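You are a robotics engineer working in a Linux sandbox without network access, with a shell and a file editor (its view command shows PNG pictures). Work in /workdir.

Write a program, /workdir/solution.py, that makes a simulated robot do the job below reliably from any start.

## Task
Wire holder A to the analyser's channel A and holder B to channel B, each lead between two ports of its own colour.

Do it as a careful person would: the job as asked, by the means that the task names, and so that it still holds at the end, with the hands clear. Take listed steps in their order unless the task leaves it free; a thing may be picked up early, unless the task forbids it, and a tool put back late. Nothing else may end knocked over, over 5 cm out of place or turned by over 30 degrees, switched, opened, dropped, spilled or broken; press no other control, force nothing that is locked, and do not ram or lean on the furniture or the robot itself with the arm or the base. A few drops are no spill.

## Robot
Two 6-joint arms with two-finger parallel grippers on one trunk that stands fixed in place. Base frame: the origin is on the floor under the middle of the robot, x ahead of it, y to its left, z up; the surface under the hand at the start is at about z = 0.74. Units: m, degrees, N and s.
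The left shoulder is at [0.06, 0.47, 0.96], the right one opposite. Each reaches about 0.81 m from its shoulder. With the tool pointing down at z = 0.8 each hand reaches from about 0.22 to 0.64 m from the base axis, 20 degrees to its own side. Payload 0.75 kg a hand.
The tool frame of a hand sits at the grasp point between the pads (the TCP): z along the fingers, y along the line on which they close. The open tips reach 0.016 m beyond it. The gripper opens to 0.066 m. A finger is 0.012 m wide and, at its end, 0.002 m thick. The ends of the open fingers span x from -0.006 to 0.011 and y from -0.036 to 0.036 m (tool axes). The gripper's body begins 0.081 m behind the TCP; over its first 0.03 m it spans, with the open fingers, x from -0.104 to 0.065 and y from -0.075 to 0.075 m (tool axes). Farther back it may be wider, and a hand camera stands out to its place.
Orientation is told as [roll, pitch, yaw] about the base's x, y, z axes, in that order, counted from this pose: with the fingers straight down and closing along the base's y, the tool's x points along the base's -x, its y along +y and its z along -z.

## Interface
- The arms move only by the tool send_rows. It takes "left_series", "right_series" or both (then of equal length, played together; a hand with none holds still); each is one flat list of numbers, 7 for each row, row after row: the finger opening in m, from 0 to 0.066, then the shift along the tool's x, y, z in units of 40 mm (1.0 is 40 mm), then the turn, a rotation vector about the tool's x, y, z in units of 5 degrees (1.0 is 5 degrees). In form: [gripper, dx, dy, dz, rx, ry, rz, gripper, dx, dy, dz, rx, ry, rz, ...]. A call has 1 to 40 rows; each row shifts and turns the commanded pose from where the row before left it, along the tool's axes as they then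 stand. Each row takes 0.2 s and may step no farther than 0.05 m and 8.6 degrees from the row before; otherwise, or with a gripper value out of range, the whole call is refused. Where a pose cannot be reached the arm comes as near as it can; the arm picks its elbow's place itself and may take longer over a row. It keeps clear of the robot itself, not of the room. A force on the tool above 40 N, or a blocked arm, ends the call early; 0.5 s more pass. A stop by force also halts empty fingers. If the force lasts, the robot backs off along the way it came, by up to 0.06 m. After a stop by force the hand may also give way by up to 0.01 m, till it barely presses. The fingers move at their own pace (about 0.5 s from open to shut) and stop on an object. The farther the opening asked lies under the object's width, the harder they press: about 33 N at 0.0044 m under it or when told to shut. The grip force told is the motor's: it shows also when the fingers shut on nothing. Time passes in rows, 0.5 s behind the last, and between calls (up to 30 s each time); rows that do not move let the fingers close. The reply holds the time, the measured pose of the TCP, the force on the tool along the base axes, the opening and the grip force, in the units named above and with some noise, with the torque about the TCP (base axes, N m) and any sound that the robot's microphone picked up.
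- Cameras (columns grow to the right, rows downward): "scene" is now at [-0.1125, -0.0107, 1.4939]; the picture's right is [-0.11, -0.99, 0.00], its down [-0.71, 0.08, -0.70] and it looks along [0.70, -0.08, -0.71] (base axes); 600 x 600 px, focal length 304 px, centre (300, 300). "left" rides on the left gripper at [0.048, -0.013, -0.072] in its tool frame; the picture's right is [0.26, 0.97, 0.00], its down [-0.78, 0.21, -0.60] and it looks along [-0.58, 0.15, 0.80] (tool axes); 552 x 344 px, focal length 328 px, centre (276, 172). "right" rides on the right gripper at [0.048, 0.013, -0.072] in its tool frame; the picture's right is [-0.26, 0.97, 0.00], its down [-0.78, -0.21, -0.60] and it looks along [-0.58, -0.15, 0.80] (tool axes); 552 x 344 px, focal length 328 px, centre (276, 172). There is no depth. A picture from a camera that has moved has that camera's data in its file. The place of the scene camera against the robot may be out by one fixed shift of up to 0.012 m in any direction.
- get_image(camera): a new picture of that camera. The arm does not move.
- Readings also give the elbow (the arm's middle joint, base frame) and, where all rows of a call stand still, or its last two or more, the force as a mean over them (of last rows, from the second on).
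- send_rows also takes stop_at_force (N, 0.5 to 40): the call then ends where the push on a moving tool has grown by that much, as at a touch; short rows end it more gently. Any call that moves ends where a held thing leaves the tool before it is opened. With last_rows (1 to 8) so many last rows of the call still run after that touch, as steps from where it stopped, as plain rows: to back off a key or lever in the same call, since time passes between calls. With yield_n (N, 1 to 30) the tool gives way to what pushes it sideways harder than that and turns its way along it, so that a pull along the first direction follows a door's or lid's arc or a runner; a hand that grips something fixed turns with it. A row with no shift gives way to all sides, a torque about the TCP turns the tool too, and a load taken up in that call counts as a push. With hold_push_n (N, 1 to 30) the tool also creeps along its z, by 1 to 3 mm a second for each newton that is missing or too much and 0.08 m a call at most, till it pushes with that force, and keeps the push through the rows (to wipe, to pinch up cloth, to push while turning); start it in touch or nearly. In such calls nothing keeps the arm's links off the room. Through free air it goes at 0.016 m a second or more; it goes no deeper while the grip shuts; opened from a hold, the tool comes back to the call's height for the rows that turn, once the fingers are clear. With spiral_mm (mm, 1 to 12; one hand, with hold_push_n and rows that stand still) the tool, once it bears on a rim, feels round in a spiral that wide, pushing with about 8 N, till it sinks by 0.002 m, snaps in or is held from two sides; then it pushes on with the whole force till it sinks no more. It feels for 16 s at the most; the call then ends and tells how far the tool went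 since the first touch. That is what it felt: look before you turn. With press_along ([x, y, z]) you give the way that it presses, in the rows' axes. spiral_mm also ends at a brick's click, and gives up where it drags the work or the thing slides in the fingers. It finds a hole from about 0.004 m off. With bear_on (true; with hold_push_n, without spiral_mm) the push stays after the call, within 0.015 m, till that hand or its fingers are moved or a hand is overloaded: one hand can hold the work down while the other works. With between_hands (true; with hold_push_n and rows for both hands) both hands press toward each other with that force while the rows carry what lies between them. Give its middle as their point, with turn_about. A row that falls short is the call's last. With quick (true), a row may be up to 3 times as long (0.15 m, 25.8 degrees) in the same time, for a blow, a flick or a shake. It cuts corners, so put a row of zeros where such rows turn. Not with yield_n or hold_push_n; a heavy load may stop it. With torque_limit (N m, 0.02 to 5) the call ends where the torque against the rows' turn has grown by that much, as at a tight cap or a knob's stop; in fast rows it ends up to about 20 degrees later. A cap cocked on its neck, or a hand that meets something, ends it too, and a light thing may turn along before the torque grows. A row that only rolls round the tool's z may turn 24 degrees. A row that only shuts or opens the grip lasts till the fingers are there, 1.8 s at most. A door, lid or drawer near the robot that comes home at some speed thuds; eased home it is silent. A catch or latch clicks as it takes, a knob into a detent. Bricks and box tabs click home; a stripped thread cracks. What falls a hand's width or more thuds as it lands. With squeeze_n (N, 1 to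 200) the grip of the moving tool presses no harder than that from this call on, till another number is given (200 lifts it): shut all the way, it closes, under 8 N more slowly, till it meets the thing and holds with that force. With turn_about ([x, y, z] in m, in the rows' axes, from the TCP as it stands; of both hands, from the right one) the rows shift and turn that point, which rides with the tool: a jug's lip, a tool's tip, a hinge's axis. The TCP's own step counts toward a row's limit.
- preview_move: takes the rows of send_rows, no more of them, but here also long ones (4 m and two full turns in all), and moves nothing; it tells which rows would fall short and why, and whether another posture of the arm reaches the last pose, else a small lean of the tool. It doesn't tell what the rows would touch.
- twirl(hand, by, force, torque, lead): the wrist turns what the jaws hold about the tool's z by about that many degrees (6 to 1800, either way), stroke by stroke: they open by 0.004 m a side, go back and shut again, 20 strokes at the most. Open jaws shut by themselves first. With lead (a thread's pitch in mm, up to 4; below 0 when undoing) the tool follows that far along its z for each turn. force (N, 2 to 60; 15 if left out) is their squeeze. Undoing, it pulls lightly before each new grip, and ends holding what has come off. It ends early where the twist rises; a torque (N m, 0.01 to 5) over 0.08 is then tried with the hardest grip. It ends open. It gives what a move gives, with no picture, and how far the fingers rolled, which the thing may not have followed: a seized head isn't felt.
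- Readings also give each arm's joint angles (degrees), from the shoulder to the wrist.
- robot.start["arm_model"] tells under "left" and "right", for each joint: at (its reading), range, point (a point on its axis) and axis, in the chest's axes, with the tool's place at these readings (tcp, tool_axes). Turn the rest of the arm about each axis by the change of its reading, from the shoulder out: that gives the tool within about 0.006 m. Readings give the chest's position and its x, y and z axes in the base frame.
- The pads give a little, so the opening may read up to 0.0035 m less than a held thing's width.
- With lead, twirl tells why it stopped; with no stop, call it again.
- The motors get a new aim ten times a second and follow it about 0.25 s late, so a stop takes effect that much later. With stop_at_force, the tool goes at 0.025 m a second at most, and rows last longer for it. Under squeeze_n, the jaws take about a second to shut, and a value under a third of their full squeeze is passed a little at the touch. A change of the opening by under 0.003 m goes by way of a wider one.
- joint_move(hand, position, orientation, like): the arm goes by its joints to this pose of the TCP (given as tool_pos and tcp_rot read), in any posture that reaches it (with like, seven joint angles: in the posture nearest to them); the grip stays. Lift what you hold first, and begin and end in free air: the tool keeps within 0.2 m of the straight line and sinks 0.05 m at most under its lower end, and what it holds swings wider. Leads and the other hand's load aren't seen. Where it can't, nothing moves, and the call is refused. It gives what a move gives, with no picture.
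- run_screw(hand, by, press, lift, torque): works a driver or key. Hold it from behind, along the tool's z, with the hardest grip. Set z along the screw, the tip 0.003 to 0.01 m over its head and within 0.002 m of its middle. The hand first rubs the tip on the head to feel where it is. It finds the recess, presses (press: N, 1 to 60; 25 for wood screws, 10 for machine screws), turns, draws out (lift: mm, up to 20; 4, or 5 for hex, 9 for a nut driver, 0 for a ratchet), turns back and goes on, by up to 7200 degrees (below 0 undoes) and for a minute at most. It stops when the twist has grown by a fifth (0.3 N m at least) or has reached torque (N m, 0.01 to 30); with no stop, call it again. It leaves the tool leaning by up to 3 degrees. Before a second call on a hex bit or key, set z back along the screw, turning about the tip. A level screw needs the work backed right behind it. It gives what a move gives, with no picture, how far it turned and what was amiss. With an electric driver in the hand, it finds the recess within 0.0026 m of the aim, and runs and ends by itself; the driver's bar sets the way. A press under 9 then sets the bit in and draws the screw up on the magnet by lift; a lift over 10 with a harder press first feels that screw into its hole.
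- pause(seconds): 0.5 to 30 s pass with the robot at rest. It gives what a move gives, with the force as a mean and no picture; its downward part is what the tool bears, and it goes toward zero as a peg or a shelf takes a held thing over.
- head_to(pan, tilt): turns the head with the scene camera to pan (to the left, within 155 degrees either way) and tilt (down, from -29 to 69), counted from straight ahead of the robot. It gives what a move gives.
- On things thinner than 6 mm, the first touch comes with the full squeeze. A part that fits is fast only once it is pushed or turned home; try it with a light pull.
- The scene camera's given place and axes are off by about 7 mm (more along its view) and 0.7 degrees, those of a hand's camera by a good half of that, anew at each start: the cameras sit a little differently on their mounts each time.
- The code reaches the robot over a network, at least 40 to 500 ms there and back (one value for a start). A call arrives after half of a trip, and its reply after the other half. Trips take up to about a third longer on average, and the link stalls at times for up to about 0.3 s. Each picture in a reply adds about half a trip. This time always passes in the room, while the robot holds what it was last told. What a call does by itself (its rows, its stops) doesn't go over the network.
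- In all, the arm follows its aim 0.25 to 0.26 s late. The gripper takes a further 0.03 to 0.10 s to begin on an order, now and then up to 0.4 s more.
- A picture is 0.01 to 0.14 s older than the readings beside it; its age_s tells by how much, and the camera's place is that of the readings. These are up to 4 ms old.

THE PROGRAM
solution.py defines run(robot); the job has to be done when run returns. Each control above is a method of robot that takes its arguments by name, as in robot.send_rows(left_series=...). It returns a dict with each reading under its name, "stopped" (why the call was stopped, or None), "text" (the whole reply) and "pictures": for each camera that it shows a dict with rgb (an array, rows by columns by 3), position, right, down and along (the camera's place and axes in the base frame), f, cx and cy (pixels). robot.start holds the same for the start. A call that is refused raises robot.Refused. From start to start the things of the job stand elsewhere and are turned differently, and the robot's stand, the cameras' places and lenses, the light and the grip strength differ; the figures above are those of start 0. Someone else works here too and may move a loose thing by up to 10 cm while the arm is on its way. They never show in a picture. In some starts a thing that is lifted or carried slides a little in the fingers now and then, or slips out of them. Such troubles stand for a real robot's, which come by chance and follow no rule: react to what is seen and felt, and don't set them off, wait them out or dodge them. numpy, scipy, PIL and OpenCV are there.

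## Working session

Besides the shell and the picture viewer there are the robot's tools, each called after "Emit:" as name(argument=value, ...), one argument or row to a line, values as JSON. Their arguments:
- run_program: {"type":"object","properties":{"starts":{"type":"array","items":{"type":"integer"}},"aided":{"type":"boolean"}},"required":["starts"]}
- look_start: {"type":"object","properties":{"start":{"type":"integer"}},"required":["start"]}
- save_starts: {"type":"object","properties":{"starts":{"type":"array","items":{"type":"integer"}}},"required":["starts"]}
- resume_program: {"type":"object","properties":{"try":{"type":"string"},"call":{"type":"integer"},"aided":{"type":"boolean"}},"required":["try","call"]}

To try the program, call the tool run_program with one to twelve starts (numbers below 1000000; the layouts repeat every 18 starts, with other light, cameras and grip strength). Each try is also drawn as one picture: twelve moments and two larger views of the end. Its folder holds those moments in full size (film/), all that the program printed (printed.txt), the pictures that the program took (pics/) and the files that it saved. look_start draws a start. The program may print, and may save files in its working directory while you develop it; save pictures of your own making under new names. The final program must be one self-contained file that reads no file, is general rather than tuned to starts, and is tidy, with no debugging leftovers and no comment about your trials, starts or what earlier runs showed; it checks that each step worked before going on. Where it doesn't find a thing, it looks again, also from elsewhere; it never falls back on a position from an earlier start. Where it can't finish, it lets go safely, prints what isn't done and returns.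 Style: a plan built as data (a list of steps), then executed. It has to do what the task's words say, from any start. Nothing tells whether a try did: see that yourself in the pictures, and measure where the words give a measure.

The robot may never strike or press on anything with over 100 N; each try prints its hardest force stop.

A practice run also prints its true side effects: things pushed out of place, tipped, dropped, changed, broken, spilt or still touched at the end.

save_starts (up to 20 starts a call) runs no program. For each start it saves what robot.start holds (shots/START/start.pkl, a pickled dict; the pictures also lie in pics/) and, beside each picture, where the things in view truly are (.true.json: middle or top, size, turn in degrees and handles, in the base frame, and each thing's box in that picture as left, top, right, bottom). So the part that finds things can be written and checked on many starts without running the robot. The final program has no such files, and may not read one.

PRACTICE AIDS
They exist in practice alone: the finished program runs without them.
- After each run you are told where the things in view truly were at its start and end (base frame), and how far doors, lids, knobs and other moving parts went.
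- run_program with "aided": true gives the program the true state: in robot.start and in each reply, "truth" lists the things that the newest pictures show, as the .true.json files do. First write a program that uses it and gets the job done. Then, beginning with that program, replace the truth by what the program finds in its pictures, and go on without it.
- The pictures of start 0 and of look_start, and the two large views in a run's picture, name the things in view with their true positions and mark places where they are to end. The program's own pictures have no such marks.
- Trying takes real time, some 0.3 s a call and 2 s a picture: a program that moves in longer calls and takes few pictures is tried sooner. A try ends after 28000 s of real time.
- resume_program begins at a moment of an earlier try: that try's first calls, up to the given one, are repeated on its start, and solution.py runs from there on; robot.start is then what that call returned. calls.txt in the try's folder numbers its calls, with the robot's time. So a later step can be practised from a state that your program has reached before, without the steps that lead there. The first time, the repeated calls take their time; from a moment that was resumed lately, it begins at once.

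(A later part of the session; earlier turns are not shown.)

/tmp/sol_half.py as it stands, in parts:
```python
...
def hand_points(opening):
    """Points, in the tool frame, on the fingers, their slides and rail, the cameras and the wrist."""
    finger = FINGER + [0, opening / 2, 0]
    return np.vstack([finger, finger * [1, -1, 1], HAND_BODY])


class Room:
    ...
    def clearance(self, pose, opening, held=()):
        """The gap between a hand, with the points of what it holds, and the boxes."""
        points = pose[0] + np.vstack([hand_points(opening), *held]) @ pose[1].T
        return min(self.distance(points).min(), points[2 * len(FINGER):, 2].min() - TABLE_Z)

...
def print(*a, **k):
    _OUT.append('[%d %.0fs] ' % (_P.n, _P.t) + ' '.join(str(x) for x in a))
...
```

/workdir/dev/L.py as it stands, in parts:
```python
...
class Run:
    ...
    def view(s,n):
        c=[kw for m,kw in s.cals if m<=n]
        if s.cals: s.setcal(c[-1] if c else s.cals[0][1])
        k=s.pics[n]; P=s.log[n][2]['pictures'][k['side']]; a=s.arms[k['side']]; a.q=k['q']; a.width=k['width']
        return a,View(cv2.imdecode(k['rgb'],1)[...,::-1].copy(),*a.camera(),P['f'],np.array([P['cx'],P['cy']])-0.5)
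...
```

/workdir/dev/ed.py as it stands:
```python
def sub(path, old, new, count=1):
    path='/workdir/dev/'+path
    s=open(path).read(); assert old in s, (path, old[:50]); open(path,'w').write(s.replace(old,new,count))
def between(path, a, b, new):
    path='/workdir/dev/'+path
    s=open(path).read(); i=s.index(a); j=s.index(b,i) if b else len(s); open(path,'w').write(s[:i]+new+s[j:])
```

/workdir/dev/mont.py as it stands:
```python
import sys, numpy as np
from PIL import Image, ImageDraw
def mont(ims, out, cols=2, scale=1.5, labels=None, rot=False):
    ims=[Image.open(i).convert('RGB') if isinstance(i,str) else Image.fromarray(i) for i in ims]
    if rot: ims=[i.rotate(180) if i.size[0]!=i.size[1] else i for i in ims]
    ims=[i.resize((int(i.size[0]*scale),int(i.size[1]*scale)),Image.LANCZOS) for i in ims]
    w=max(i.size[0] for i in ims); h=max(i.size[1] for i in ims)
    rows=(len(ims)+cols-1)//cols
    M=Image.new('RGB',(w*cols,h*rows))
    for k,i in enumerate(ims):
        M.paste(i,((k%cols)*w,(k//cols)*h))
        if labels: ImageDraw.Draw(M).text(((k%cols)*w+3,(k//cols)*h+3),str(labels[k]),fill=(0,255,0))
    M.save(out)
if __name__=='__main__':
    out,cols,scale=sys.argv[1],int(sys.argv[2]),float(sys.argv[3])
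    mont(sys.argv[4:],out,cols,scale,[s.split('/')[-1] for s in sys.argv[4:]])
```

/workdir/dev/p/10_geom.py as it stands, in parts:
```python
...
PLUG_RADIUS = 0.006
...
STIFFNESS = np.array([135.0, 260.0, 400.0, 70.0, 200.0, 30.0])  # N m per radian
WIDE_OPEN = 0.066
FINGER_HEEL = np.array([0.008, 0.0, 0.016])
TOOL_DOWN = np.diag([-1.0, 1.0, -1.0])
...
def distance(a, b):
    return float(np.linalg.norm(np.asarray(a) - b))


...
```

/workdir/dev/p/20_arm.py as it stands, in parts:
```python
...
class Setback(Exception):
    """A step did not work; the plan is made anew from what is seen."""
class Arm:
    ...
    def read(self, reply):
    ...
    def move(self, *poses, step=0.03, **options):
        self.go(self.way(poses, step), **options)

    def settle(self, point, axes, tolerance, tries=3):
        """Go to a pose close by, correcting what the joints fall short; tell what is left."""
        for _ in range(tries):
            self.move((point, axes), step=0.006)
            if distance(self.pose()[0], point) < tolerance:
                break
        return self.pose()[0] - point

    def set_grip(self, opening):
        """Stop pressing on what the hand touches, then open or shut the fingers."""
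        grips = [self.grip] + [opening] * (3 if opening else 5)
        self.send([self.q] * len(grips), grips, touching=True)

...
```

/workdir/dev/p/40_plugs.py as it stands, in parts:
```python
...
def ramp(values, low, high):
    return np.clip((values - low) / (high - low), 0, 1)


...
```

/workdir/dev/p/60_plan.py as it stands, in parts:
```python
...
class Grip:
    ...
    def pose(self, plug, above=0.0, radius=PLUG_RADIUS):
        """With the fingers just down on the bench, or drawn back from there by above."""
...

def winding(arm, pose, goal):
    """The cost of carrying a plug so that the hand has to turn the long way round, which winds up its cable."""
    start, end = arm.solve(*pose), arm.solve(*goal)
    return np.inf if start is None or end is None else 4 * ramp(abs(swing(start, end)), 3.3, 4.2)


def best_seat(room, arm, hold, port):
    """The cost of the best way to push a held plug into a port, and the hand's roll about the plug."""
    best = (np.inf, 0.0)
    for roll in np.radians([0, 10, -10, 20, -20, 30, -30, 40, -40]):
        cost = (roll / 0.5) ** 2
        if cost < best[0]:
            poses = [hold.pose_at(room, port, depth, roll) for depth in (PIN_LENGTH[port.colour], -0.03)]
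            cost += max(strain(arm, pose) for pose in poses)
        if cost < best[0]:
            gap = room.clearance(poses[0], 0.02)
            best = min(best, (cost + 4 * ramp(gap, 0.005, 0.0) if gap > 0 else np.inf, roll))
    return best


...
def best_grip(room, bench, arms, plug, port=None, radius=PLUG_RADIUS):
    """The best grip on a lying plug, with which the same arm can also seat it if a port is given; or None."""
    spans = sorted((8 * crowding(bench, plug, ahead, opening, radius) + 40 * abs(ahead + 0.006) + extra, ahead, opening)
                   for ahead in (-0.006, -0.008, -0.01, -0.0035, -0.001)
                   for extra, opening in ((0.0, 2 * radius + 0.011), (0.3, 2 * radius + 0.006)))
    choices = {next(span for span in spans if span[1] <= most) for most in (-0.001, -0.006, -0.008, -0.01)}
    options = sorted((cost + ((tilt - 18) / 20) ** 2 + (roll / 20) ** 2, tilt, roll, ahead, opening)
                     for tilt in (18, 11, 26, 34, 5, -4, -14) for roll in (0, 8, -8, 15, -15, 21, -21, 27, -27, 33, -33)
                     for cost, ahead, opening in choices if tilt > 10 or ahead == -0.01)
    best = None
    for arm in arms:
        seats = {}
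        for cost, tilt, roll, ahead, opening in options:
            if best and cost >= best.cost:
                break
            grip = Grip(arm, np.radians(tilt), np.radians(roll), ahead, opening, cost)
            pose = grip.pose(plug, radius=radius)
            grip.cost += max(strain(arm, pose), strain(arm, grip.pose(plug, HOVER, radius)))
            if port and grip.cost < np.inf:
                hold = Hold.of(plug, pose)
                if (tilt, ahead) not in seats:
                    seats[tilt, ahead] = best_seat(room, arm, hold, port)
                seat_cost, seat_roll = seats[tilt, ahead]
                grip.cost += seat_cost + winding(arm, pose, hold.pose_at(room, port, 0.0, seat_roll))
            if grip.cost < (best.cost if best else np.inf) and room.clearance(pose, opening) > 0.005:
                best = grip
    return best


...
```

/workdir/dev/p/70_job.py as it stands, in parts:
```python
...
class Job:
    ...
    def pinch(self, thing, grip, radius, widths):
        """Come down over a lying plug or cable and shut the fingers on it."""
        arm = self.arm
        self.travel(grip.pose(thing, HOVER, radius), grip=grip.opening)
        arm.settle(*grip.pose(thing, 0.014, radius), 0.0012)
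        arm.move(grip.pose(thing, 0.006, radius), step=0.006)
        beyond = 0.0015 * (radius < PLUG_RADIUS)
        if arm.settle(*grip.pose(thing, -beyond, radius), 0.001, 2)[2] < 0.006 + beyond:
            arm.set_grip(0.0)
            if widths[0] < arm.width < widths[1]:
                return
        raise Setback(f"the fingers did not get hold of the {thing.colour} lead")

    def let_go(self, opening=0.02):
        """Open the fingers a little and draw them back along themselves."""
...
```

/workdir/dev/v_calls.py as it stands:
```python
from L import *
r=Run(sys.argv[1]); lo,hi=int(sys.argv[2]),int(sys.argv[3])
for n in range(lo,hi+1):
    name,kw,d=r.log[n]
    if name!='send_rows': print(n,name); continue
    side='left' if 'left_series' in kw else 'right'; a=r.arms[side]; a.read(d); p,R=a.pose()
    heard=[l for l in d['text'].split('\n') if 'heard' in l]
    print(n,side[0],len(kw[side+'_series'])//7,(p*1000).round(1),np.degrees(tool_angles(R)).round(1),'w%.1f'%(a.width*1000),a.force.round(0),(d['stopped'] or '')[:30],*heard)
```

```bash
cd /workdir/dev; f(){ awk -F'[][ ]' -v a=$2 -v b=$3 '$2>=a && $2<=b' ../runs/017_start$1/out.txt | cut -c1-170; echo; }; f 203 415 470; python3 v_calls.py 017_start203 426 440; f 208 585 650; python3 v_calls.py 017_start208 598 613; f 202 505 565
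```

```text
[425 696s]    pushed True snap depth 15.2 [ 0.7 -0.1] roll 0 F [-15.   3.   1.]
[428 700s]   Take(black [ 0.481 -0.008] yaw-88 s1.08 l t26 r0 a-10 c1.4)
[436 718s] Planning anew: the left arm was stopped on its way: stopped in row 3 (left hand): the force on the tool passed its limit at 40 N (the readings are from after t
[459 755s] PLAN Take(black [ 0.471 -0.012] yaw-98 s1.09 l t26 r8 a-8 c1.4) Seat(1black)
[459 755s]   Take(black [ 0.471 -0.012] yaw-98 s1.09 l t26 r8 a-8 c1.4)

426 l 1 [494.3 134.2 797.6] [-0.4 16.   0.4] w10.6 [0. 1. 0.] 
427 l 4 [494.2 134.3 797.6] [-0.4 16.   0.4] w19.8 [ 2. -3.  0.] 
428 l 3 [483.3 135.2 830.5] [-0.4 15.5  0.9] w19.8 [ 8. -6. -3.] 
429 joint_move
430 l 23 [428.4  27.4 877. ] [-87.8 -13.8  14.3] w66.2 [-8. 13.  0.] 
431 get_image
432 joint_move
433 l 12 [473.2  -2.7 789.3] [-94.1  26.2   0.4] w23.0 [-12.  11.   2.] 
434 l 3 [475.1  -4.  785.3] [-94.5  26.4   0.8] w20.5 [-17.  21.  16.] 
435 l 3 [475.2  -4.6 785.1] [-94.3  26.7   0.8] w20.5 [-22.  24.  18.] 
436 l 3 [474.8  -4.1 785.2] [-94.5  26.4   0.7] w21.1 [-8.  9.  7.] stopped in row 3 (left hand): 
437 l 1 [472.2  -3.2 785.3] [-95.   26.3   0.5] w25.4 [-1.  1. -1.] 
438 l 4 [472.9  -5.2 787.3] [-94.7  26.6   0.9] w19.4 [-0.  0. -4.] 
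439 l 3 [477.   10.4 832.4] [-94.5  27.4   2.1] w19.4 [  9. -10.  -2.] 
440 joint_move
[587 1022s]    pinched [ 0.4074 -0.2213  0.746 ] w0.0099 t11 r-33 err [0.8 2.1 3. ]
[588 1023s]   Seat(2black)
[591 1029s]    fit black 0.76 along 0.4 across -1.6 side 0.2 pitch -0.5
[606 1048s]    pushed False snap depth 17.1 [-0.5  2.1] roll 0 F [-1. -0.  6.]
[611 1055s]    fit black 0.10 along 11.5 across 0.6 side -2.2 pitch -0.0
[611 1055s] Planning anew: the black plug is not seen to sit in the fingers.
[620 1072s]    gaps 2 [None, 4, None]
[620 1072s]   DrawOut(2black)
[628 1085s]    fit black 0.79 along -3.3 across 0.5 side 0.2 pitch -0.5
[630 1090s]   Seat(2black)
[633 1094s]    fit black 0.88 along -0.1 across 0.1 side -0.0 pitch -1.0
[646 1111s]    pushed True snap depth 15.4 [-0.2  0.2] roll -10 F [-15.  -3.   0.]

598 r 1 [ 429.2 -287.9  804.1] [-0.5 10.7  0.3] w9.8 [-6. -3.  1.] 
599 r 1 [ 431.  -287.7  804.6] [-0.5 10.6  0.3] w9.8 [-8. -4.  1.] 
600 r 1 [ 431.9 -287.5  803.4] [-0.6 10.4  0.2] w9.7 [-8. -3.  1.] 
601 r 1 [ 434.6 -287.8  804.3] [-0.2 10.7 -0.2] w9.7 [-9. -4.  1.] 
602 r 1 [ 436.6 -288.1  805.4] [-0.3 10.9 -0.1] w9.5 [-12.  -3.   2.] 
603 r 1 [ 437.7 -288.2  804.8] [-0.3 10.8 -0.2] w9.5 [-15.  -2.   2.] 
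604 r 1 [ 438.2 -288.   804.4] [-0.4 10.7 -0.3] w9.4 [-15.  -3.   2.] 
605 r 1 [ 442.9 -288.7  806.8] [-0.6 11.   0.1] w0.1 [-12.  -1.   3.] 
606 r 1 [ 443.  -288.6  806.9] [-0.3 11.   0.1] w0.1 [-1. -0.  6.] stopped in row 1 (right hand):
607 r 1 [ 442.8 -288.6  807.3] [-0.3 11.  -0. ] w0.1 [-4. -2. -4.] 
608 r 8 [ 408.1 -285.3  824.7] [-0.3 12.2  0.3] w0.1 [ 5.  3. -4.] 
609 joint_move
610 r 3 [ 402.7 -305.6  819.7] [-0.3 10.5 -0.1] w0.1 [ 6.  5. -3.] 
611 get_image
612 r 1 [ 402.4 -305.6  819.7] [-0.3 10.5 -0. ] w0.1 [-3. -1. -0.] 
613 r 4 [ 402.7 -305.3  820. ] [-0.4 10.5  0.1] w20.3 [-4. -1. -0.] 
[506 703s]    pinched [0.486  0.3348 0.746 ] w0.0107 t11 r0 err [-0.6 -0.1 -0.6]
[507 704s]   Seat(0yellow)
[510 710s]    fit yellow 0.93 along 1.2 across -1.8 side 1.2 pitch -0.5
[525 726s]    pushed False enter depth 3.1 [-1.4 -0.7] roll 0 F [-18.   2.   2.]
[530 732s]    fit yellow 0.93 along -0.1 across -0.0 side 0.0 pitch -1.9
[545 748s]    pushed False enter depth 3.2 [-1.1  1.1] roll 0 F [-16.   0.   2.]
[550 754s]    fit yellow 0.93 along 0.1 across -0.3 side 0.0 pitch -0.5
```

```bash
cd /workdir/dev; rm -f /tmp/a.png; python3 - <<'E'
from L import *
ims=[];lab=[]
for p,lo,hi in [('017_start203',420,436),('017_start208',590,632),('017_start202',508,552)]:
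    r=Run(p)
    for n in r.pics:
        if lo<=n<=hi: ims.append(r.view(n)[1].rgb); lab.append(f'{p[-3:]} {n}')
mont(ims,'/tmp/a.png',3,0.8,lab,rot=True); print(lab)
E
```

```text
['203 431', '208 591', '208 611', '208 617', '208 620', '208 628', '202 510', '202 530', '202 550']
```

View /tmp/a.png

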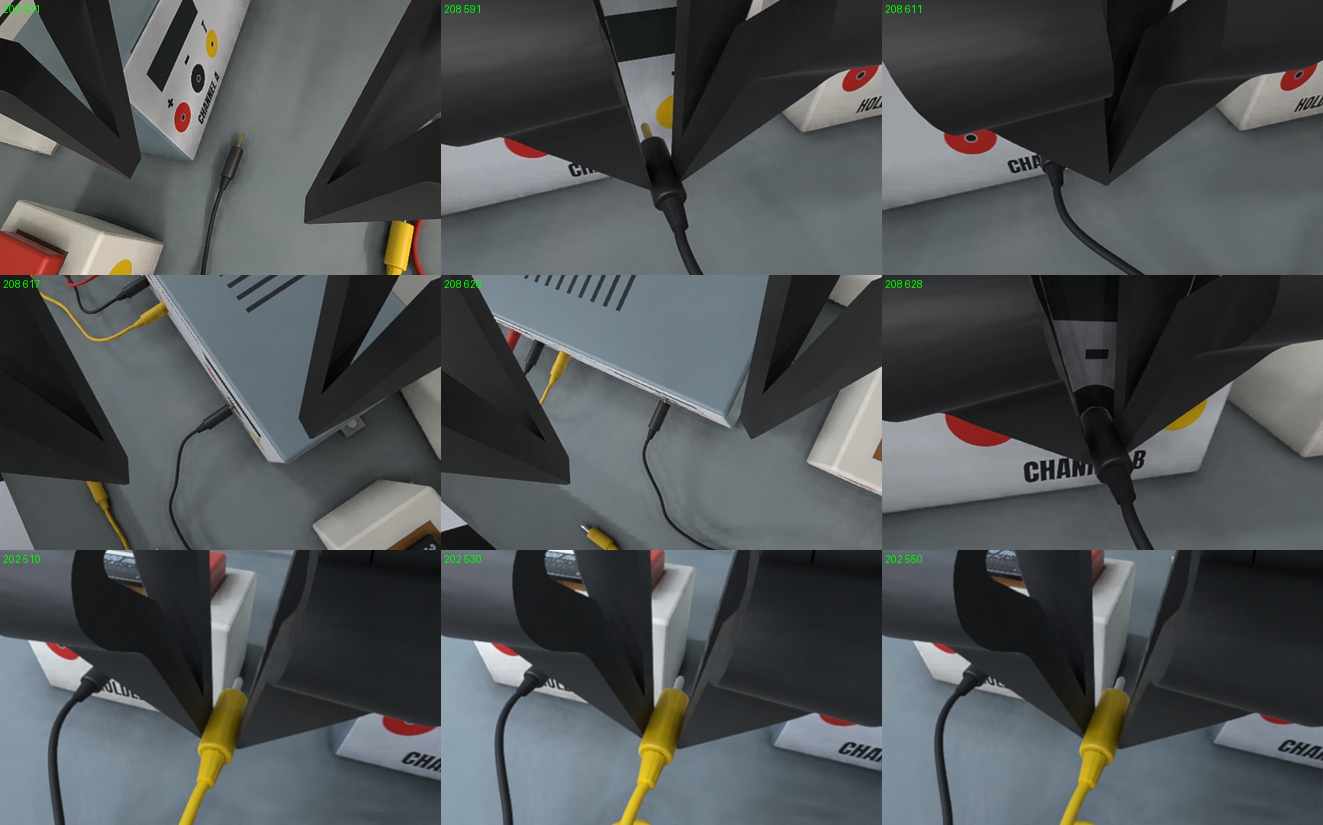

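```bash
cd /workdir/dev; python3 - <<'E'
from L import *
r=Run('017_start203'); a=r.arms['left']; print([(p.middle.round(4),round(np.degrees(p.yaw),2)) for p in r.room.panels])
for n in (433,434,435,436):
    a.read(r.log[n][2]); p,R=a.pose(); H=hand_points(0.023); P=p+H@R.T; d=r.room.distance(P); i=np.argsort(d)[:3]
    print(n,(d[i]*1000).round(1),(H[i]*1000).round(0).tolist(),(P[i[0]]*1000).round(0), r.log[n][2]['left_torque'])
# where does the analyser's top front edge lie in the tool frame
e=np.array([[r.room.panels[1].middle[0],y,0.86] for y in np.arange(-0.04,0.08,0.01)]); print((((e-p)@R)*1000).round(0))
E
awk -F'[][ ]' '$2>=459 && $2<=480' ../runs/017_start203/out.txt | cut -c1-170; python3 v_calls.py 017_start203 463 474
```

```text
[(array([0.5112, 0.1343, 0.785 ]), np.float64(-0.52)), (array([ 0.5095, -0.0709,  0.785 ]), np.float64(-0.44)), (array([ 0.5083, -0.2412,  0.785 ]), np.float64(-0.45)), (array([ 0.5065, -0.4459,  0.785 ]), np.float64(-0.51))]
433 [5.5 5.8 6.6] [[-13.0, 34.0, -32.0], [-14.0, 36.0, -38.0], [-11.0, 31.0, -26.0]] [507.  -2. 824.] [-0.29, -0.23, 0.1]
434 [3.5 4.4 4.6] [[-13.0, 34.0, -32.0], [-14.0, 36.0, -38.0], [-11.0, 31.0, -26.0]] [508.  -4. 820.] [-0.99, -1.24, 0.55]
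435 [3.2 4.1 4.3] [[-13.0, 34.0, -32.0], [-14.0, 36.0, -38.0], [-11.0, 31.0, -26.0]] [509.  -4. 820.] [-1.26, -1.72, 0.66]
436 [3.6 4.3 4.8] [[-13.0, 34.0, -32.0], [-14.0, 36.0, -38.0], [-11.0, 31.0, -26.0]] [508.  -4. 820.] [-1.17, -1.45, 0.62]
[[ -63.   38.  -52.]
 [ -54.   38.  -56.]
 [ -45.   37.  -61.]
 [ -36.   36.  -65.]
 [ -27.   35.  -70.]
 [ -18.   34.  -74.]
 [  -9.   34.  -79.]
 [  -0.   33.  -83.]
 [   9.   32.  -87.]
 [  18.   31.  -92.]
 [  27.   30.  -96.]
 [  35.   30. -101.]]
[459 755s] PLAN Take(black [ 0.471 -0.012] yaw-98 s1.09 l t26 r8 a-8 c1.4) Seat(1black)
[459 755s]   Take(black [ 0.471 -0.012] yaw-98 s1.09 l t26 r8 a-8 c1.4)
[473 783s]    pinched [ 0.4709 -0.0129  0.746 ] w0.0102 t26 r8 err [ 2.2 -1.6  2.2]
[474 785s]   Seat(1black)
[477 792s]    fit black 0.71 along 0.6 across -0.6 side 0.5 pitch -1.3
463 l 18 [426.6  32.7 876. ] [-97.7 -14.   14.3] w65.6 [-7. 12. -2.] 
464 get_image
465 joint_move
466 l 11 [467.4  -3.6 790.2] [-96.   26.4   8.5] w23.0 [-8.  8.  1.] 
467 l 3 [467.7  -6.3 771.5] [-95.5  26.2   7.9] w23.0 [-7.  7.  3.] 
468 l 1 [466.3  -4.  768.6] [-96.2  25.6   7.8] w23.0 [ 8. -8. -4.] 
469 l 1 [466.8  -2.3 769.5] [-96.4  25.6   7.7] w23.0 [  9. -10.  -4.] 
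470 l 1 [470.8  -5.4 771.2] [-95.8  26.2   8.3] w23.0 [-7.  7.  3.] 
471 l 3 [471.7  -6.2 760.9] [-95.9  26.2   8.4] w23.1 [-9.  8.  2.] 
472 l 1 [471.8  -6.2 760.8] [-95.5  26.6   8. ] w22.7 [ 6. -4.  6.] 
473 l 6 [472.1  -6.6 761.5] [-95.5  26.5   8. ] w10.2 [-1.  1. -0.] 
474 l 3 [464.9  -1.  775.8] [-96.   25.5   7.1] w10.2 [ 7. -6. -4.] 
```

```bash
cd /workdir/dev; python3 - <<'E'
from ed import *
sub('p/60_plan.py','''            if grip.cost < (best.cost if best else np.inf) and room.clearance(pose, opening) > 0.005:
                best = grip
''','''            if grip.cost < (best.cost if best else np.inf):
                grip.cost += tightness(room.clearance(pose, opening) - 0.005, 0.007) / 2
            if grip.cost < (best.cost if best else np.inf):
                best = grip
''')
sub('p/60_plan.py','''            gap = room.clearance(poses[0], 0.02)
            best = min(best, (cost + 4 * ramp(gap, 0.005, 0.0) if gap > 0 else np.inf, roll))
''','''            best = min(best, (cost + tightness(room.clearance(poses[0], 0.02), 0.005), roll))
''')
sub('p/60_plan.py','''def winding(arm''','''def tightness(gap, ample):
    """The cost of having less than an ample gap; infinite with none."""
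    return 4 * ramp(gap, ample, 0.0) if gap > 0 else np.inf


def winding(arm''')
sub('p/20_arm.py','''        """Go to a pose close by, correcting what the joints fall short; tell what is left."""''','''        """Go to a pose close by, correcting what the joints fall short, unless blocked; tell what is left."""''')
sub('p/20_arm.py','''            if distance(self.pose()[0], point) < tolerance:
''','''            if distance(self.pose()[0], point) < tolerance or np.linalg.norm(self.force) > BLOCKED:
''')
sub('p/10_geom.py','WIDE_OPEN = 0.066\n','BLOCKED = 26  # newtons; more than the joints\' friction ever shows as\nWIDE_OPEN = 0.066\n')
between('p/70_job.py','        arm.settle(*grip.pose(thing, 0.014, radius), 0.0012)','        raise Setback(f"the fingers did not get hold','''        beyond = 0.0015 * (radius < PLUG_RADIUS)
        if arm.settle(*grip.pose(thing, 0.014, radius), 0.0012)[2] < 0.007:
            arm.move(grip.pose(thing, 0.006, radius), step=0.006)
            if arm.settle(*grip.pose(thing, -beyond, radius), 0.001, 2)[2] < 0.006 + beyond:
                arm.set_grip(0.0)
                if widths[0] < arm.width < widths[1]:
                    return
''')
E
python3 - <<'E'
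import sys; sys.path.insert(0,'/workdir/dev')
from L import *
# largest force reading in plain free moves (the travel before a picture)
F=[]
for p in sorted(glob.glob('/workdir/runs/01[67]_*')):
    r=Run(p.split('/')[-1])
    for n in r.pics:
        name,kw,d=r.log[n-1]
        if name=='send_rows': F.append(np.linalg.norm(d[('left' if 'left_series' in kw else 'right')+'_ft_force']))
print(len(F),np.percentile(F,[50,90,99,100]))
E
awk 'length>120 {print FILENAME": "FNR}' p/*.py; ./build.sh dev
```

```text
1927 [ 9.1679 15.6795 18.6428 20.4534]
```

Emit:
run_program(
  starts=[210,211,212,213,214,215,216,217,221,226],
)

```text
start 210: the program ran to its end; ended at 1059 s after 743 calls; force stops 0; side effects: none; picture: runs/018_start210/film.png
truly, at the start (base frame, m): red lead middle [0.265, 0.182, 0.743]; red plug middle [0.267, 0.348, 0.746], turned 115.0 degrees; red plug middle [0.264, 0.015, 0.746], turned 159.0 degrees; black lead middle [0.332, 0.201, 0.743]; black plug middle [0.329, 0.367, 0.746], turned 130.0 degrees; black plug middle [0.335, 0.034, 0.746], turned 179.0 degrees; yellow lead middle [0.41, 0.198, 0.743]; yellow plug middle [0.427, 0.363, 0.746], turned 159.0 degrees; yellow plug middle [0.393, 0.033, 0.746], turned 136.0 degrees; red lead middle [0.32, -0.336, 0.743]; red plug middle [0.33, -0.169, 0.746], turned 114.0 degrees; red plug middle [0.311, -0.503, 0.746], turned 156.0 degrees; black lead middle [0.365, -0.224, 0.743]; black plug middle [0.383, -0.058, 0.746], turned 124.0 degrees; black plug middle [0.347, -0.39, 0.746], turned 162.0 degrees; yellow lead middle [0.228, -0.198, 0.743]
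truly, at the end (base frame, m): red lead middle [0.373, 0.18, 0.775]; red plug middle [0.449, 0.28, 0.785], turned -92.0 degrees; red plug middle [0.449, 0.075, 0.785], turned 90.0 degrees; black lead middle [0.374, 0.144, 0.778]; black plug middle [0.448, 0.24, 0.785], turned -92.0 degrees; black plug middle [0.449, 0.035, 0.785], turned -89.0 degrees; yellow lead middle [0.376, 0.104, 0.773]; yellow plug middle [0.448, 0.2, 0.785], turned 91.0 degrees; yellow plug middle [0.448, -0.005, 0.785], turned -90.0 degrees; red lead middle [0.385, -0.185, 0.771]; red plug middle [0.449, -0.095, 0.785], turned -90.0 degrees; red plug middle [0.449, -0.3, 0.785], turned -90.0 degrees; black lead middle [0.382, -0.241, 0.764]; black plug middle [0.449, -0.135, 0.785], turned 91.0 degrees; black plug middle [0.448, -0.34, 0.785], turned 88.0 degrees; yellow lead middle [0.374, -0.276, 0.772]
[743 1059s] Both holders are wired.

start 211: the program ran to its end; ended at 945 s after 626 calls; force stops 0; side effects: none; picture: runs/018_start211/film.png
truly, at the start (base frame, m): red lead middle [0.328, 0.15, 0.743]; red plug middle [0.33, 0.317, 0.746], turned 115.0 degrees; red plug middle [0.326, -0.017, 0.746], turned 159.0 degrees; black lead middle [0.389, 0.072, 0.743]; black plug middle [0.365, 0.237, 0.746], turned 141.0 degrees; black plug middle [0.414, -0.094, 0.746], turned -173.0 degrees; yellow lead middle [0.457, 0.16, 0.743]; yellow plug middle [0.44, 0.325, 0.746], turned 170.0 degrees; yellow plug middle [0.474, -0.005, 0.746], turned 147.0 degrees; red lead middle [0.287, -0.314, 0.744]; red plug middle [0.332, -0.154, 0.746], turned 50.0 degrees; red plug middle [0.27, -0.482, 0.746], turned 166.0 degrees; black lead middle [0.481, -0.364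, 0.743]; black plug middle [0.449, -0.2, 0.746], turned 140.0 degrees; black plug middle [0.513, -0.527, 0.746], turned -171.0 degrees; yellow lead middle [0.282, -0.242, 0.743]
truly, at the end (base frame, m): red lead middle [0.422, 0.13, 0.776]; red plug middle [0.499, 0.23, 0.785], turned 89.0 degrees; red plug middle [0.498, 0.025, 0.785], turned 88.0 degrees; black lead middle [0.423, 0.087, 0.774]; black plug middle [0.499, 0.19, 0.785], turned -88.0 degrees; black plug middle [0.499, -0.015, 0.785], turned -89.0 degrees; yellow lead middle [0.425, 0.054, 0.772]; yellow plug middle [0.498, 0.15, 0.785], turned -91.0 degrees; yellow plug middle [0.497, -0.054, 0.785], turned -92.0 degrees; red lead middle [0.426, -0.255, 0.774]; red plug middle [0.498, -0.145, 0.785], turned -95.0 degrees; red plug middle [0.498, -0.35, 0.785], turned 88.0 degrees; black lead middle [0.427, -0.283, 0.773]; black plug middle [0.499, -0.185, 0.785], turned 89.0 degrees; black plug middle [0.499, -0.39, 0.785], turned 90.0 degrees; yellow lead middle [0.423, -0.322, 0.773]
[626 945s] Both holders are wired.

start 212: the program ran to its end; ended at 967 s after 628 calls; force stops 0; side effects: none; picture: runs/018_start212/film.png
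truly, at the start (base frame, m): red lead middle [0.264, 0.191, 0.743]; red plug middle [0.26, 0.358, 0.746], turned 117.0 degrees; red plug middle [0.268, 0.024, 0.746], turned 161.0 degrees; black lead middle [0.316, 0.158, 0.743]; black plug middle [0.304, 0.324, 0.746], turned 133.0 degrees; black plug middle [0.327, -0.009, 0.746], turned -178.0 degrees; yellow lead middle [0.363, 0.229, 0.743]; yellow plug middle [0.376, 0.394, 0.746], turned 160.0 degrees; yellow plug middle [0.35, 0.063, 0.746], turned 137.0 degrees; red lead middle [0.415, -0.266, 0.743]; red plug middle [0.406, -0.1, 0.746], turned 119.0 degrees; red plug middle [0.423, -0.433, 0.746], turned 162.0 degrees; black lead middle [0.299, -0.254, 0.743]; black plug middle [0.29, -0.087, 0.746], turned 178.0 degrees; black plug middle [0.297, -0.42, 0.746], turned 4.0 degrees; yellow lead middle [0.322, -0.359, 0.743]
truly, at the end (base frame, m): red lead middle [0.373, 0.181, 0.774]; red plug middle [0.449, 0.28, 0.785], turned 91.0 degrees; red plug middle [0.449, 0.075, 0.785], turned -93.0 degrees; black lead middle [0.372, 0.141, 0.776]; black plug middle [0.448, 0.24, 0.785], turned -92.0 degrees; black plug middle [0.449, 0.035, 0.785], turned -91.0 degrees; yellow lead middle [0.375, 0.103, 0.772]; yellow plug middle [0.448, 0.2, 0.785], turned 105.0 degrees; yellow plug middle [0.448, -0.005, 0.785], turned -90.0 degrees; red lead middle [0.396, -0.206, 0.765]; red plug middle [0.449, -0.095, 0.785], turned 89.0 degrees; red plug middle [0.448, -0.3, 0.785], turned 89.0 degrees; black lead middle [0.375, -0.234, 0.771]; black plug middle [0.449, -0.135, 0.785], turned -92.0 degrees; black plug middle [0.449, -0.34, 0.785], turned 84.0 degrees; yellow lead middle [0.385, -0.282, 0.773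]
[628 967s] Both holders are wired.

start 213: the program ran to its end; ended at 1158 s after 687 calls; force stops 0; side effects: none; picture: runs/018_start213/film.png
truly, at the start (base frame, m): red lead middle [0.245, 0.105, 0.743]; red plug middle [0.232, 0.271, 0.746], turned 120.0 degrees; red plug middle [0.258, -0.062, 0.746], turned 164.0 degrees; black lead middle [0.346, 0.058, 0.743]; black plug middle [0.312, 0.221, 0.746], turned 144.0 degrees; black plug middle [0.38, -0.106, 0.746], turned -180.0 degrees; yellow lead middle [0.409, 0.134, 0.743]; yellow plug middle [0.407, 0.3, 0.746], turned 165.0 degrees; yellow plug middle [0.411, -0.032, 0.746], turned 142.0 degrees; red lead middle [0.375, -0.446, 0.743]; red plug middle [0.314, -0.291, 0.746], turned 142.0 degrees; red plug middle [0.436, -0.602, 0.746], turned -179.0 degrees; black lead middle [0.337, -0.324, 0.743]; black plug middle [0.307, -0.159, 0.746], turned 151.0 degrees; black plug middle [0.36, -0.489, 0.746], turned 14.0 degrees; yellow lead middle [0.362, -0.512, 0.745]
truly, at the end (base frame, m): red lead middle [0.373, 0.081, 0.774]; red plug middle [0.449, 0.18, 0.785], turned -89.0 degrees; red plug middle [0.449, -0.025, 0.785], turned -89.0 degrees; black lead middle [0.373, 0.041, 0.776]; black plug middle [0.449, 0.14, 0.785], turned 91.0 degrees; yellow lead middle [0.376, 0.004, 0.772]; yellow plug middle [0.447, 0.1, 0.785], turned 93.0 degrees; red lead middle [0.393, -0.3, 0.764]; red plug middle [0.449, -0.4, 0.785], turned -94.0 degrees; black lead middle [0.382, -0.331, 0.769]; black plug middle [0.448, -0.44, 0.785], turned -93.0 degrees; yellow lead middle [0.377, -0.373, 0.775]; yellow plug middle [0.448, -0.48, 0.785], turned -90.0 degrees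; sealed battery carton middle [0.39, 0.532, 0.8], turned 0.0 degrees; sealed battery carton middle [0.39, 0.588, 0.8], turned 0.0 degrees; carton comb middle [0.39, 0.56, 0.755], turned -90.0 degrees
[687 1158s] Both holders are wired.

start 214: the program ran to its end; ended at 1006 s after 676 calls; force stops 0; side effects: none; picture: runs/018_start214/film.png
truly, at the start (base frame, m): red lead middle [0.392, 0.167, 0.743]; red plug middle [0.402, 0.334, 0.746], turned 112.0 degrees; red plug middle [0.382, 0.0, 0.746], turned 156.0 degrees; black lead middle [0.475, 0.02, 0.743]; black plug middle [0.433, 0.181, 0.746], turned 88.0 degrees; black plug middle [0.517, -0.142, 0.746], turned -167.0 degrees; yellow lead middle [0.467, 0.076, 0.744]; yellow plug middle [0.489, 0.24, 0.746], turned -7.0 degrees; yellow plug middle [0.453, -0.09, 0.746], turned 177.0 degrees; red lead middle [0.384, -0.282, 0.743]; red plug middle [0.386, -0.115, 0.746], turned 115.0 degrees; red plug middle [0.382, -0.449, 0.746], turned 159.0 degrees; black lead middle [0.505, -0.389, 0.743]; black plug middle [0.503, -0.222, 0.746], turned 130.0 degrees; black plug middle [0.507, -0.556, 0.746], turned 179.0 degrees; yellow lead middle [0.342, -0.436, 0.743]
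truly, at the end (base frame, m): red lead middle [0.473, 0.081, 0.771]; red plug middle [0.548, 0.18, 0.785], turned -90.0 degrees; red plug middle [0.548, -0.025, 0.785], turned -94.0 degrees; black lead middle [0.475, 0.038, 0.769]; black plug middle [0.548, 0.14, 0.785], turned -90.0 degrees; black plug middle [0.548, -0.065, 0.785], turned -90.0 degrees; yellow lead middle [0.478, 0.006, 0.774]; yellow plug middle [0.548, 0.1, 0.785], turned -90.0 degrees; yellow plug middle [0.548, -0.105, 0.785], turned -90.0 degrees; red lead middle [0.473, -0.295, 0.773]; red plug middle [0.549, -0.4, 0.785], turned 84.0 degrees; black lead middle [0.494, -0.344, 0.768]; black plug middle [0.549, -0.44, 0.785], turned 87.0 degrees; yellow lead middle [0.474, -0.375, 0.773]; yellow plug middle [0.548, -0.48, 0.785], turned -91.0 degrees; sealed battery carton middle [0.49, 0.532, 0.8], turned 0.0 degrees
[676 1006s] Both holders are wired.

start 215: the program ran to its end; ended at 1038 s after 721 calls; force stops 0; side effects: none; picture: runs/018_start215/film.png
truly, at the start (base frame, m): red lead middle [0.272, 0.133, 0.743]; red plug middle [0.278, 0.3, 0.746], turned 114.0 degrees; red plug middle [0.267, -0.034, 0.746], turned 158.0 degrees; black lead middle [0.375, 0.204, 0.743]; black plug middle [0.327, 0.364, 0.746], turned 159.0 degrees; black plug middle [0.424, 0.044, 0.746], turned -164.0 degrees; yellow lead middle [0.408, 0.122, 0.744]; yellow plug middle [0.416, 0.288, 0.746], turned 123.0 degrees; yellow plug middle [0.431, -0.044, 0.746], turned 178.0 degrees; red lead middle [0.406, -0.382, 0.743]; red plug middle [0.425, -0.216, 0.746], turned 109.0 degrees; red plug middle [0.387, -0.548, 0.746], turned 153.0 degrees; black lead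 middle [0.346, -0.295, 0.743]; black plug middle [0.363, -0.129, 0.746], turned 123.0 degrees; black plug middle [0.328, -0.461, 0.746], turned 172.0 degrees; yellow lead middle [0.274, -0.299, 0.743]
truly, at the end (base frame, m): red lead middle [0.373, 0.181, 0.773]; red plug middle [0.448, 0.28, 0.785], turned -88.0 degrees; red plug middle [0.449, 0.075, 0.785], turned -95.0 degrees; black lead middle [0.375, 0.142, 0.773]; black plug middle [0.449, 0.24, 0.785], turned -90.0 degrees; black plug middle [0.449, 0.035, 0.785], turned -91.0 degrees; yellow lead middle [0.372, 0.099, 0.773]; yellow plug middle [0.448, 0.2, 0.785], turned -92.0 degrees; yellow plug middle [0.448, -0.005, 0.785], turned 87.0 degrees; red lead middle [0.396, -0.201, 0.765]; red plug middle [0.449, -0.095, 0.785], turned 90.0 degrees; black lead middle [0.381, -0.242, 0.769]; black plug middle [0.449, -0.135, 0.785], turned 90.0 degrees; black plug middle [0.448, -0.34, 0.785], turned 90.0 degrees; yellow lead middle [0.381, -0.269, 0.769]; yellow plug middle [0.448, -0.175, 0.785], turned -90.0 degrees
[721 1038s] Both holders are wired.

start 216: the program ran to its end; ended at 1136 s after 705 calls; force stops 0; side effects: none; picture: runs/018_start216/film.png
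truly, at the start (base frame, m): red lead middle [0.338, 0.229, 0.743]; red plug middle [0.363, 0.393, 0.746], turned 29.0 degrees; red plug middle [0.323, 0.062, 0.746], turned 166.0 degrees; black lead middle [0.331, 0.06, 0.743]; black plug middle [0.354, 0.226, 0.746], turned 154.0 degrees; black plug middle [0.297, -0.103, 0.746], turned 166.0 degrees; yellow lead middle [0.416, 0.162, 0.743]; yellow plug middle [0.403, 0.328, 0.746], turned 169.0 degrees; yellow plug middle [0.43, -0.003, 0.746], turned 146.0 degrees; red lead middle [0.44, -0.247, 0.743]; red plug middle [0.414, -0.082, 0.746], turned 131.0 degrees; red plug middle [0.468, -0.412, 0.746], turned 32.0 degrees; black lead middle [0.468, -0.38, 0.743]; black plug middle [0.437, -0.213, 0.746], turned 21.0 degrees; black plug middle [0.536, -0.532, 0.746], turned -166.0 degrees; yellow lead middle [0.328, -0.338, 0.743]
truly, at the end (base frame, m): red lead middle [0.423, 0.13, 0.775]; red plug middle [0.499, 0.23, 0.785], turned -92.0 degrees; black lead middle [0.427, 0.088, 0.773]; black plug middle [0.498, 0.19, 0.785], turned 94.0 degrees; black plug middle [0.499, -0.015, 0.785], turned -90.0 degrees; yellow lead middle [0.425, 0.053, 0.771]; yellow plug middle [0.497, 0.15, 0.785], turned 92.0 degrees; yellow plug middle [0.498, -0.054, 0.785], turned -92.0 degrees; red lead middle [0.427, -0.241, 0.771]; red plug middle [0.499, -0.145, 0.785], turned -74.0 degrees; red plug middle [0.498, -0.35, 0.785], turned -91.0 degrees; black lead middle [0.424, -0.293, 0.772]; black plug middle [0.499, -0.185, 0.785], turned -90.0 degrees; black plug middle [0.499, -0.39, 0.785], turned 90.0 degrees; yellow lead middle [0.423, -0.328, 0.775]; yellow plug middle [0.498, -0.225, 0.785], turned -86.0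 degrees
[705 1136s] Both holders are wired.

start 217: the program ran to its end; ended at 1016 s after 742 calls; force stops 0; side effects: none; picture: runs/018_start217/film.png
truly, at the start (base frame, m): red lead middle [0.278, 0.086, 0.743]; red plug middle [0.288, 0.252, 0.746], turned 112.0 degrees; red plug middle [0.267, -0.081, 0.746], turned 156.0 degrees; black lead middle [0.414, 0.073, 0.743]; black plug middle [0.398, 0.239, 0.746], turned 82.0 degrees; black plug middle [0.436, -0.093, 0.746], turned -178.0 degrees; yellow lead middle [0.48, 0.208, 0.743]; yellow plug middle [0.439, 0.047, 0.746], turned 82.0 degrees; red lead middle [0.468, -0.233, 0.743]; red plug middle [0.479, -0.066, 0.746], turned 112.0 degrees; red plug middle [0.457, -0.4, 0.746], turned 156.0 degrees; black lead middle [0.394, -0.275, 0.743]; black plug middle [0.376, -0.109, 0.746], turned 135.0 degrees; black plug middle [0.412, -0.441, 0.746], turned -176.0 degrees; yellow lead middle [0.333, -0.331, 0.743]; yellow plug middle [0.329, -0.165, 0.746], turned 166.0 degrees
truly, at the end (base frame, m): red lead middle [0.423, 0.13, 0.773]; red plug middle [0.499, 0.025, 0.785], turned 101.0 degrees; black lead middle [0.425, 0.09, 0.771]; black plug middle [0.499, -0.015, 0.785], turned -90.0 degrees; yellow lead middle [0.425, 0.055, 0.771]; yellow plug middle [0.497, -0.055, 0.785], turned -91.0 degrees; red lead middle [0.425, -0.245, 0.772]; red plug middle [0.499, -0.145, 0.785], turned 93.0 degrees; red plug middle [0.499, -0.35, 0.785], turned 88.0 degrees; black lead middle [0.424, -0.285, 0.773]; black plug middle [0.499, -0.185, 0.785], turned -97.0 degrees; black plug middle [0.499, -0.39, 0.785], turned -24.0 degrees; yellow lead middle [0.424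, -0.326, 0.774]; yellow plug middle [0.498, -0.225, 0.785], turned -94.0 degrees; yellow plug middle [0.497, -0.43, 0.785], turned 89.0 degrees; sealed battery carton middle [0.44, 0.582, 0.8], turned 0.0 degrees
[742 1016s] Both holders are wired.

start 221: the program ran to its end; ended at 154 s after 105 calls; force stops 1, the hardest at 51 N; side effects: none; picture: runs/018_start221/film.png
truly, at the start (base frame, m): red lead middle [0.32, 0.055, 0.743]; red plug middle [0.324, 0.221, 0.746], turned 114.0 degrees; red plug middle [0.316, -0.112, 0.746], turned 158.0 degrees; black lead middle [0.454, 0.158, 0.743]; black plug middle [0.437, 0.321, 0.746], turned 2.0 degrees; black plug middle [0.481, -0.005, 0.746], turned 169.0 degrees; yellow lead middle [0.45, 0.146, 0.744]; yellow plug middle [0.501, 0.303, 0.746], turned 168.0 degrees; yellow plug middle [0.395, -0.01, 0.746], turned -18.0 degrees; red lead middle [0.373, -0.433, 0.743]; red plug middle [0.367, -0.266, 0.746], turned 171.0 degrees; red plug middle [0.379, -0.6, 0.746], turned 159.0 degrees; black lead middle [0.442, -0.443, 0.743]; black plug middle [0.43, -0.276, 0.746], turned 133.0 degrees; black plug middle [0.453, -0.61, 0.746], turned -178.0 degrees; yellow lead middle [0.365, -0.295, 0.745]
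truly, at the end (base frame, m): red lead middle [0.32, 0.055, 0.743]; red plug middle [0.324, 0.221, 0.746], turned 114.0 degrees; red plug middle [0.316, -0.112, 0.746], turned 158.0 degrees; black lead middle [0.454, 0.158, 0.743]; black plug middle [0.437, 0.321, 0.746], turned 2.0 degrees; black plug middle [0.481, -0.005, 0.746], turned 169.0 degrees; yellow lead middle [0.45, 0.146, 0.744]; yellow plug middle [0.501, 0.303, 0.746], turned 168.0 degrees; yellow plug middle [0.395, -0.01, 0.746], turned -18.0 degrees; red lead middle [0.373, -0.433, 0.743]; red plug middle [0.367, -0.266, 0.746], turned 171.0 degrees; red plug middle [0.379, -0.6, 0.746], turned 159.0 degrees; black lead middle [0.442, -0.443, 0.743]; black plug middle [0.43, -0.276, 0.746], turned 133.0 degrees; black plug middle [0.453, -0.61, 0.746], turned -178.0 degrees; yellow lead middle [0.365, -0.295, 0.745]
, the yellow port of channel A, the red port of channel B, the black port of channel B, the yellow port of channel B, the red port of holder B, the black port of holder B, the yellow port of holder B.

start 226: the program ran to its end; ended at 1121 s after 831 calls; force stops 0; side effects: none; picture: runs/018_start226/film.png
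truly, at the start (base frame, m): red lead middle [0.359, 0.12, 0.743]; red plug middle [0.299, 0.276, 0.746], turned 29.0 degrees; red plug middle [0.426, -0.034, 0.746], turned -163.0 degrees; black lead middle [0.247, -0.014, 0.743]; black plug middle [0.222, 0.151, 0.746], turned 138.0 degrees; black plug middle [0.273, -0.179, 0.746], turned -173.0 degrees; yellow lead middle [0.394, -0.014, 0.743]; yellow plug middle [0.404, 0.144, 0.746], turned -22.0 degrees; yellow plug middle [0.4, -0.176, 0.746], turned 178.0 degrees; red lead middle [0.373, -0.488, 0.744]; red plug middle [0.409, -0.326, 0.746], turned -11.0 degrees; red plug middle [0.341, -0.653, 0.746], turned 167.0 degrees; black lead middle [0.398, -0.325, 0.743]; black plug middle [0.431, -0.161, 0.746], turned 57.0 degrees; black plug middle [0.386, -0.492, 0.746], turned 168.0 degrees; yellow lead middle [0.282, -0.433, 0.743]
truly, at the end (base frame, m): red lead middle [0.383, 0.031, 0.771]; red plug middle [0.448, 0.13, 0.785], turned 92.0 degrees; red plug middle [0.449, -0.075, 0.785], turned 89.0 degrees; black lead middle [0.38, -0.008, 0.773]; black plug middle [0.449, 0.09, 0.785], turned -91.0 degrees; black plug middle [0.449, -0.115, 0.785], turned -88.0 degrees; yellow lead middle [0.377, -0.051, 0.77]; yellow plug middle [0.447, 0.05, 0.785], turned -130.0 degrees; yellow plug middle [0.447, -0.155, 0.785], turned 90.0 degrees; red lead middle [0.379, -0.351, 0.769]; red plug middle [0.448, -0.245, 0.785], turned 87.0 degrees; red plug middle [0.449, -0.45, 0.785], turned 90.0 degrees; black lead middle [0.379, -0.387, 0.763]; black plug middle [0.448, -0.285, 0.785], turned 90.0 degrees; black plug middle [0.449, -0.49, 0.785], turned -90.0 degrees; yellow lead middle [0.379, -0.418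, 0.777]
[831 1121s] Both holders are wired.
```

```bash
cd /workdir/dev; cut -c1-260 ../runs/018_start221/out.txt; python3 summ.py $(cd ../runs; ls -d 018_* | grep -v 221) 2>&1 | cut -c1-170; python3 - <<'E'
from L import *
r=Run('018_start221')
for n,(name,kw,d) in enumerate(r.log):
    if name=='send_rows' and (d['stopped'] or n>92 or n<8):
        s='left' if 'left_series' in kw else 'right'; print(n,s[0],len(kw[s+'_series'])//7,d[s+'_tool_pos'],d[s+'_tcp_rot'],d[s+'_ft_force'],(d['stopped'] or '')[:80])
print(r.cals)
E
```

```text
[67 98s] cal False [5, 6]
[103 151s] Cannot go on: the right arm was stopped on its way: stopped in row 8 (right hand): the force on the tool passed its limit at 51 N (the readings are from after the stop); the commanded pose is now the measured one.
[105 154s] Not done: no plug is home in the red port of holder A, the black port of holder A, the yellow port of holder A, the red port of channel A, the black port of channel A, the yellow port of channel A, the red port of channel B, the black port of channe
== 018_start210 [743 1059s] Both holders are wired. | share min 0.76 max along 2.7 across 6.4 pitch 13.7 | pinch err [4.8 2.  3.3]
    3 [0,2,0]  2 [0,0,0]  1 [1,1,1]  0 [1,2,0]
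   [619 877s] Planning anew: the red plug is not free to be gripped.
== 018_start211 [626 945s] Both holders are wired. | share min 0.71 max along 2.3 across 1.2 pitch 3.2 | pinch err [2.4 2.3 3.4]
    3 [1,0,-1]  2 [0,-1,-1]  1 [2,-1,1]  0 [0,1,0]
== 018_start212 [628 967s] Both holders are wired. | share min 0.64 max along 1.6 across 2.1 pitch 2.4 | pinch err [2.1 2.6 1.5]
    3 [1,0,1]  2 [-1,-1,-1]  1 [1,0,0]  0 [0,2,0]
== 018_start213 [687 1158s] Both holders are wired. | share min 0.76 max along 2.7 across 3.2 pitch 1.7 | pinch err [2.5 1.9 2.6]
    3 [0,2,0]  2 [0,0,0]  1 [0,0,0]  0 [1,1,2]
== 018_start214 [676 1006s] Both holders are wired. | share min 0.71 max along 2.2 across 3.4 pitch 2.3 | pinch err [3.1 2.5 1.8]
    3 [-1,0,-1]  2 [-1,-1,-1]  1 [2,1,0]  0 [1,1,0]
   [603 890s] Planning anew: the yellow plug is not free to be gripped.
== 018_start215 [721 1038s] Both holders are wired. | share min 0.71 max along 2.3 across 2.2 pitch 2.3 | pinch err [1.9 1.8 2.7]
    0 [1,1,0]  1 [1,0,0]  2 [0,0,0]  3 [0,1,1]
== 018_start216 [705 1136s] Both holders are wired. | share min 0.67 max along 4.0 across 1.9 pitch 4.5 | pinch err [3.  2.1 2.5]
    3 [1,0,0]  2 [0,0,0]  1 [1,0,0]  0 [1,1,1]
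== 018_start217 [742 1016s] Both holders are wired. | share min 0.74 max along 2.9 across 2.6 pitch 1.7 | pinch err [3.6 2.5 2.3]
    0 [0,1,0]  1 [0,1,1]  2 [-2,-2,-2]  3 [-1,-1,-1]
== 018_start226 [831 1121s] Both holders are wired. | share min 0.81 max along 2.9 across 2.8 pitch 4.4 | pinch err [2.3 2.3 2.3]
    0 [1,1,1]  1 [0,0,0]  2 [1,0,0]  3 [0,0,0]
   [324 456s] Planning anew: the red plug is not free to be gripped.
   [382 534s] Planning anew: the yellow plug is not where it was.
2 l 10 [0.2596, 0.4986, 1.0617] [0.1, -0.2, -0.2] [6.0, 0.3, 1.6] 
4 r 7 [0.2612, -0.4988, 1.0615] [-0.2, -0.3, 0.3] [6.2, -0.8, 1.8] 
7 l 14 [0.474, 0.1428, 0.8331] [0.1, -9.8, 0.0] [-5.9, 5.5, 1.3] 
95 l 18 [0.2594, 0.4977, 1.0597] [0.0, -0.3, -0.1] [-3.2, -0.1, -3.9] 
97 r 11 [0.4803, -0.4218, 0.8328] [-0.2, -9.7, -11.9] [-4.5, -1.5, 2.5] 
100 r 13 [0.5003, -0.3226, 0.9118] [0.6, -5.1, -56.9] [-8.6, -3.0, -0.5] 
103 r 8 [0.4828, -0.3322, 0.8644] [6.6, -36.5, -53.5] [-6.3, -3.3, 4.6] stopped in row 8 (right hand): the force on the tool passed its limit at 51 N (t
105 r 9 [0.261, -0.4982, 1.0583] [-0.3, -0.3, -0.2] [0.9, -0.1, -3.6] 
[(67, {'errors': [array([0., 0., 0., 0., 0., 0., 0., 0., 0., 0., 0., 0., 0., 0., 0.]), array([0., 0., 0., 0., 0., 0., 0., 0., 0., 0., 0., 0., 0., 0., 0.])], 'panels': [(array([0.5418, 0.1547, 0.785 ]), np.float64(0.0044421177043709225)), (array([ 0.543 , -0.0587,  0.785 ]), np.float64(0.0044421177043709225)), (array([ 0.5434, -0.2359,  0.785 ]), np.float64(0.0044421177043709225)), (array([ 0.5445, -0.4493,  0.785 ]), np.float64(0.0044421177043709225))]})]
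```

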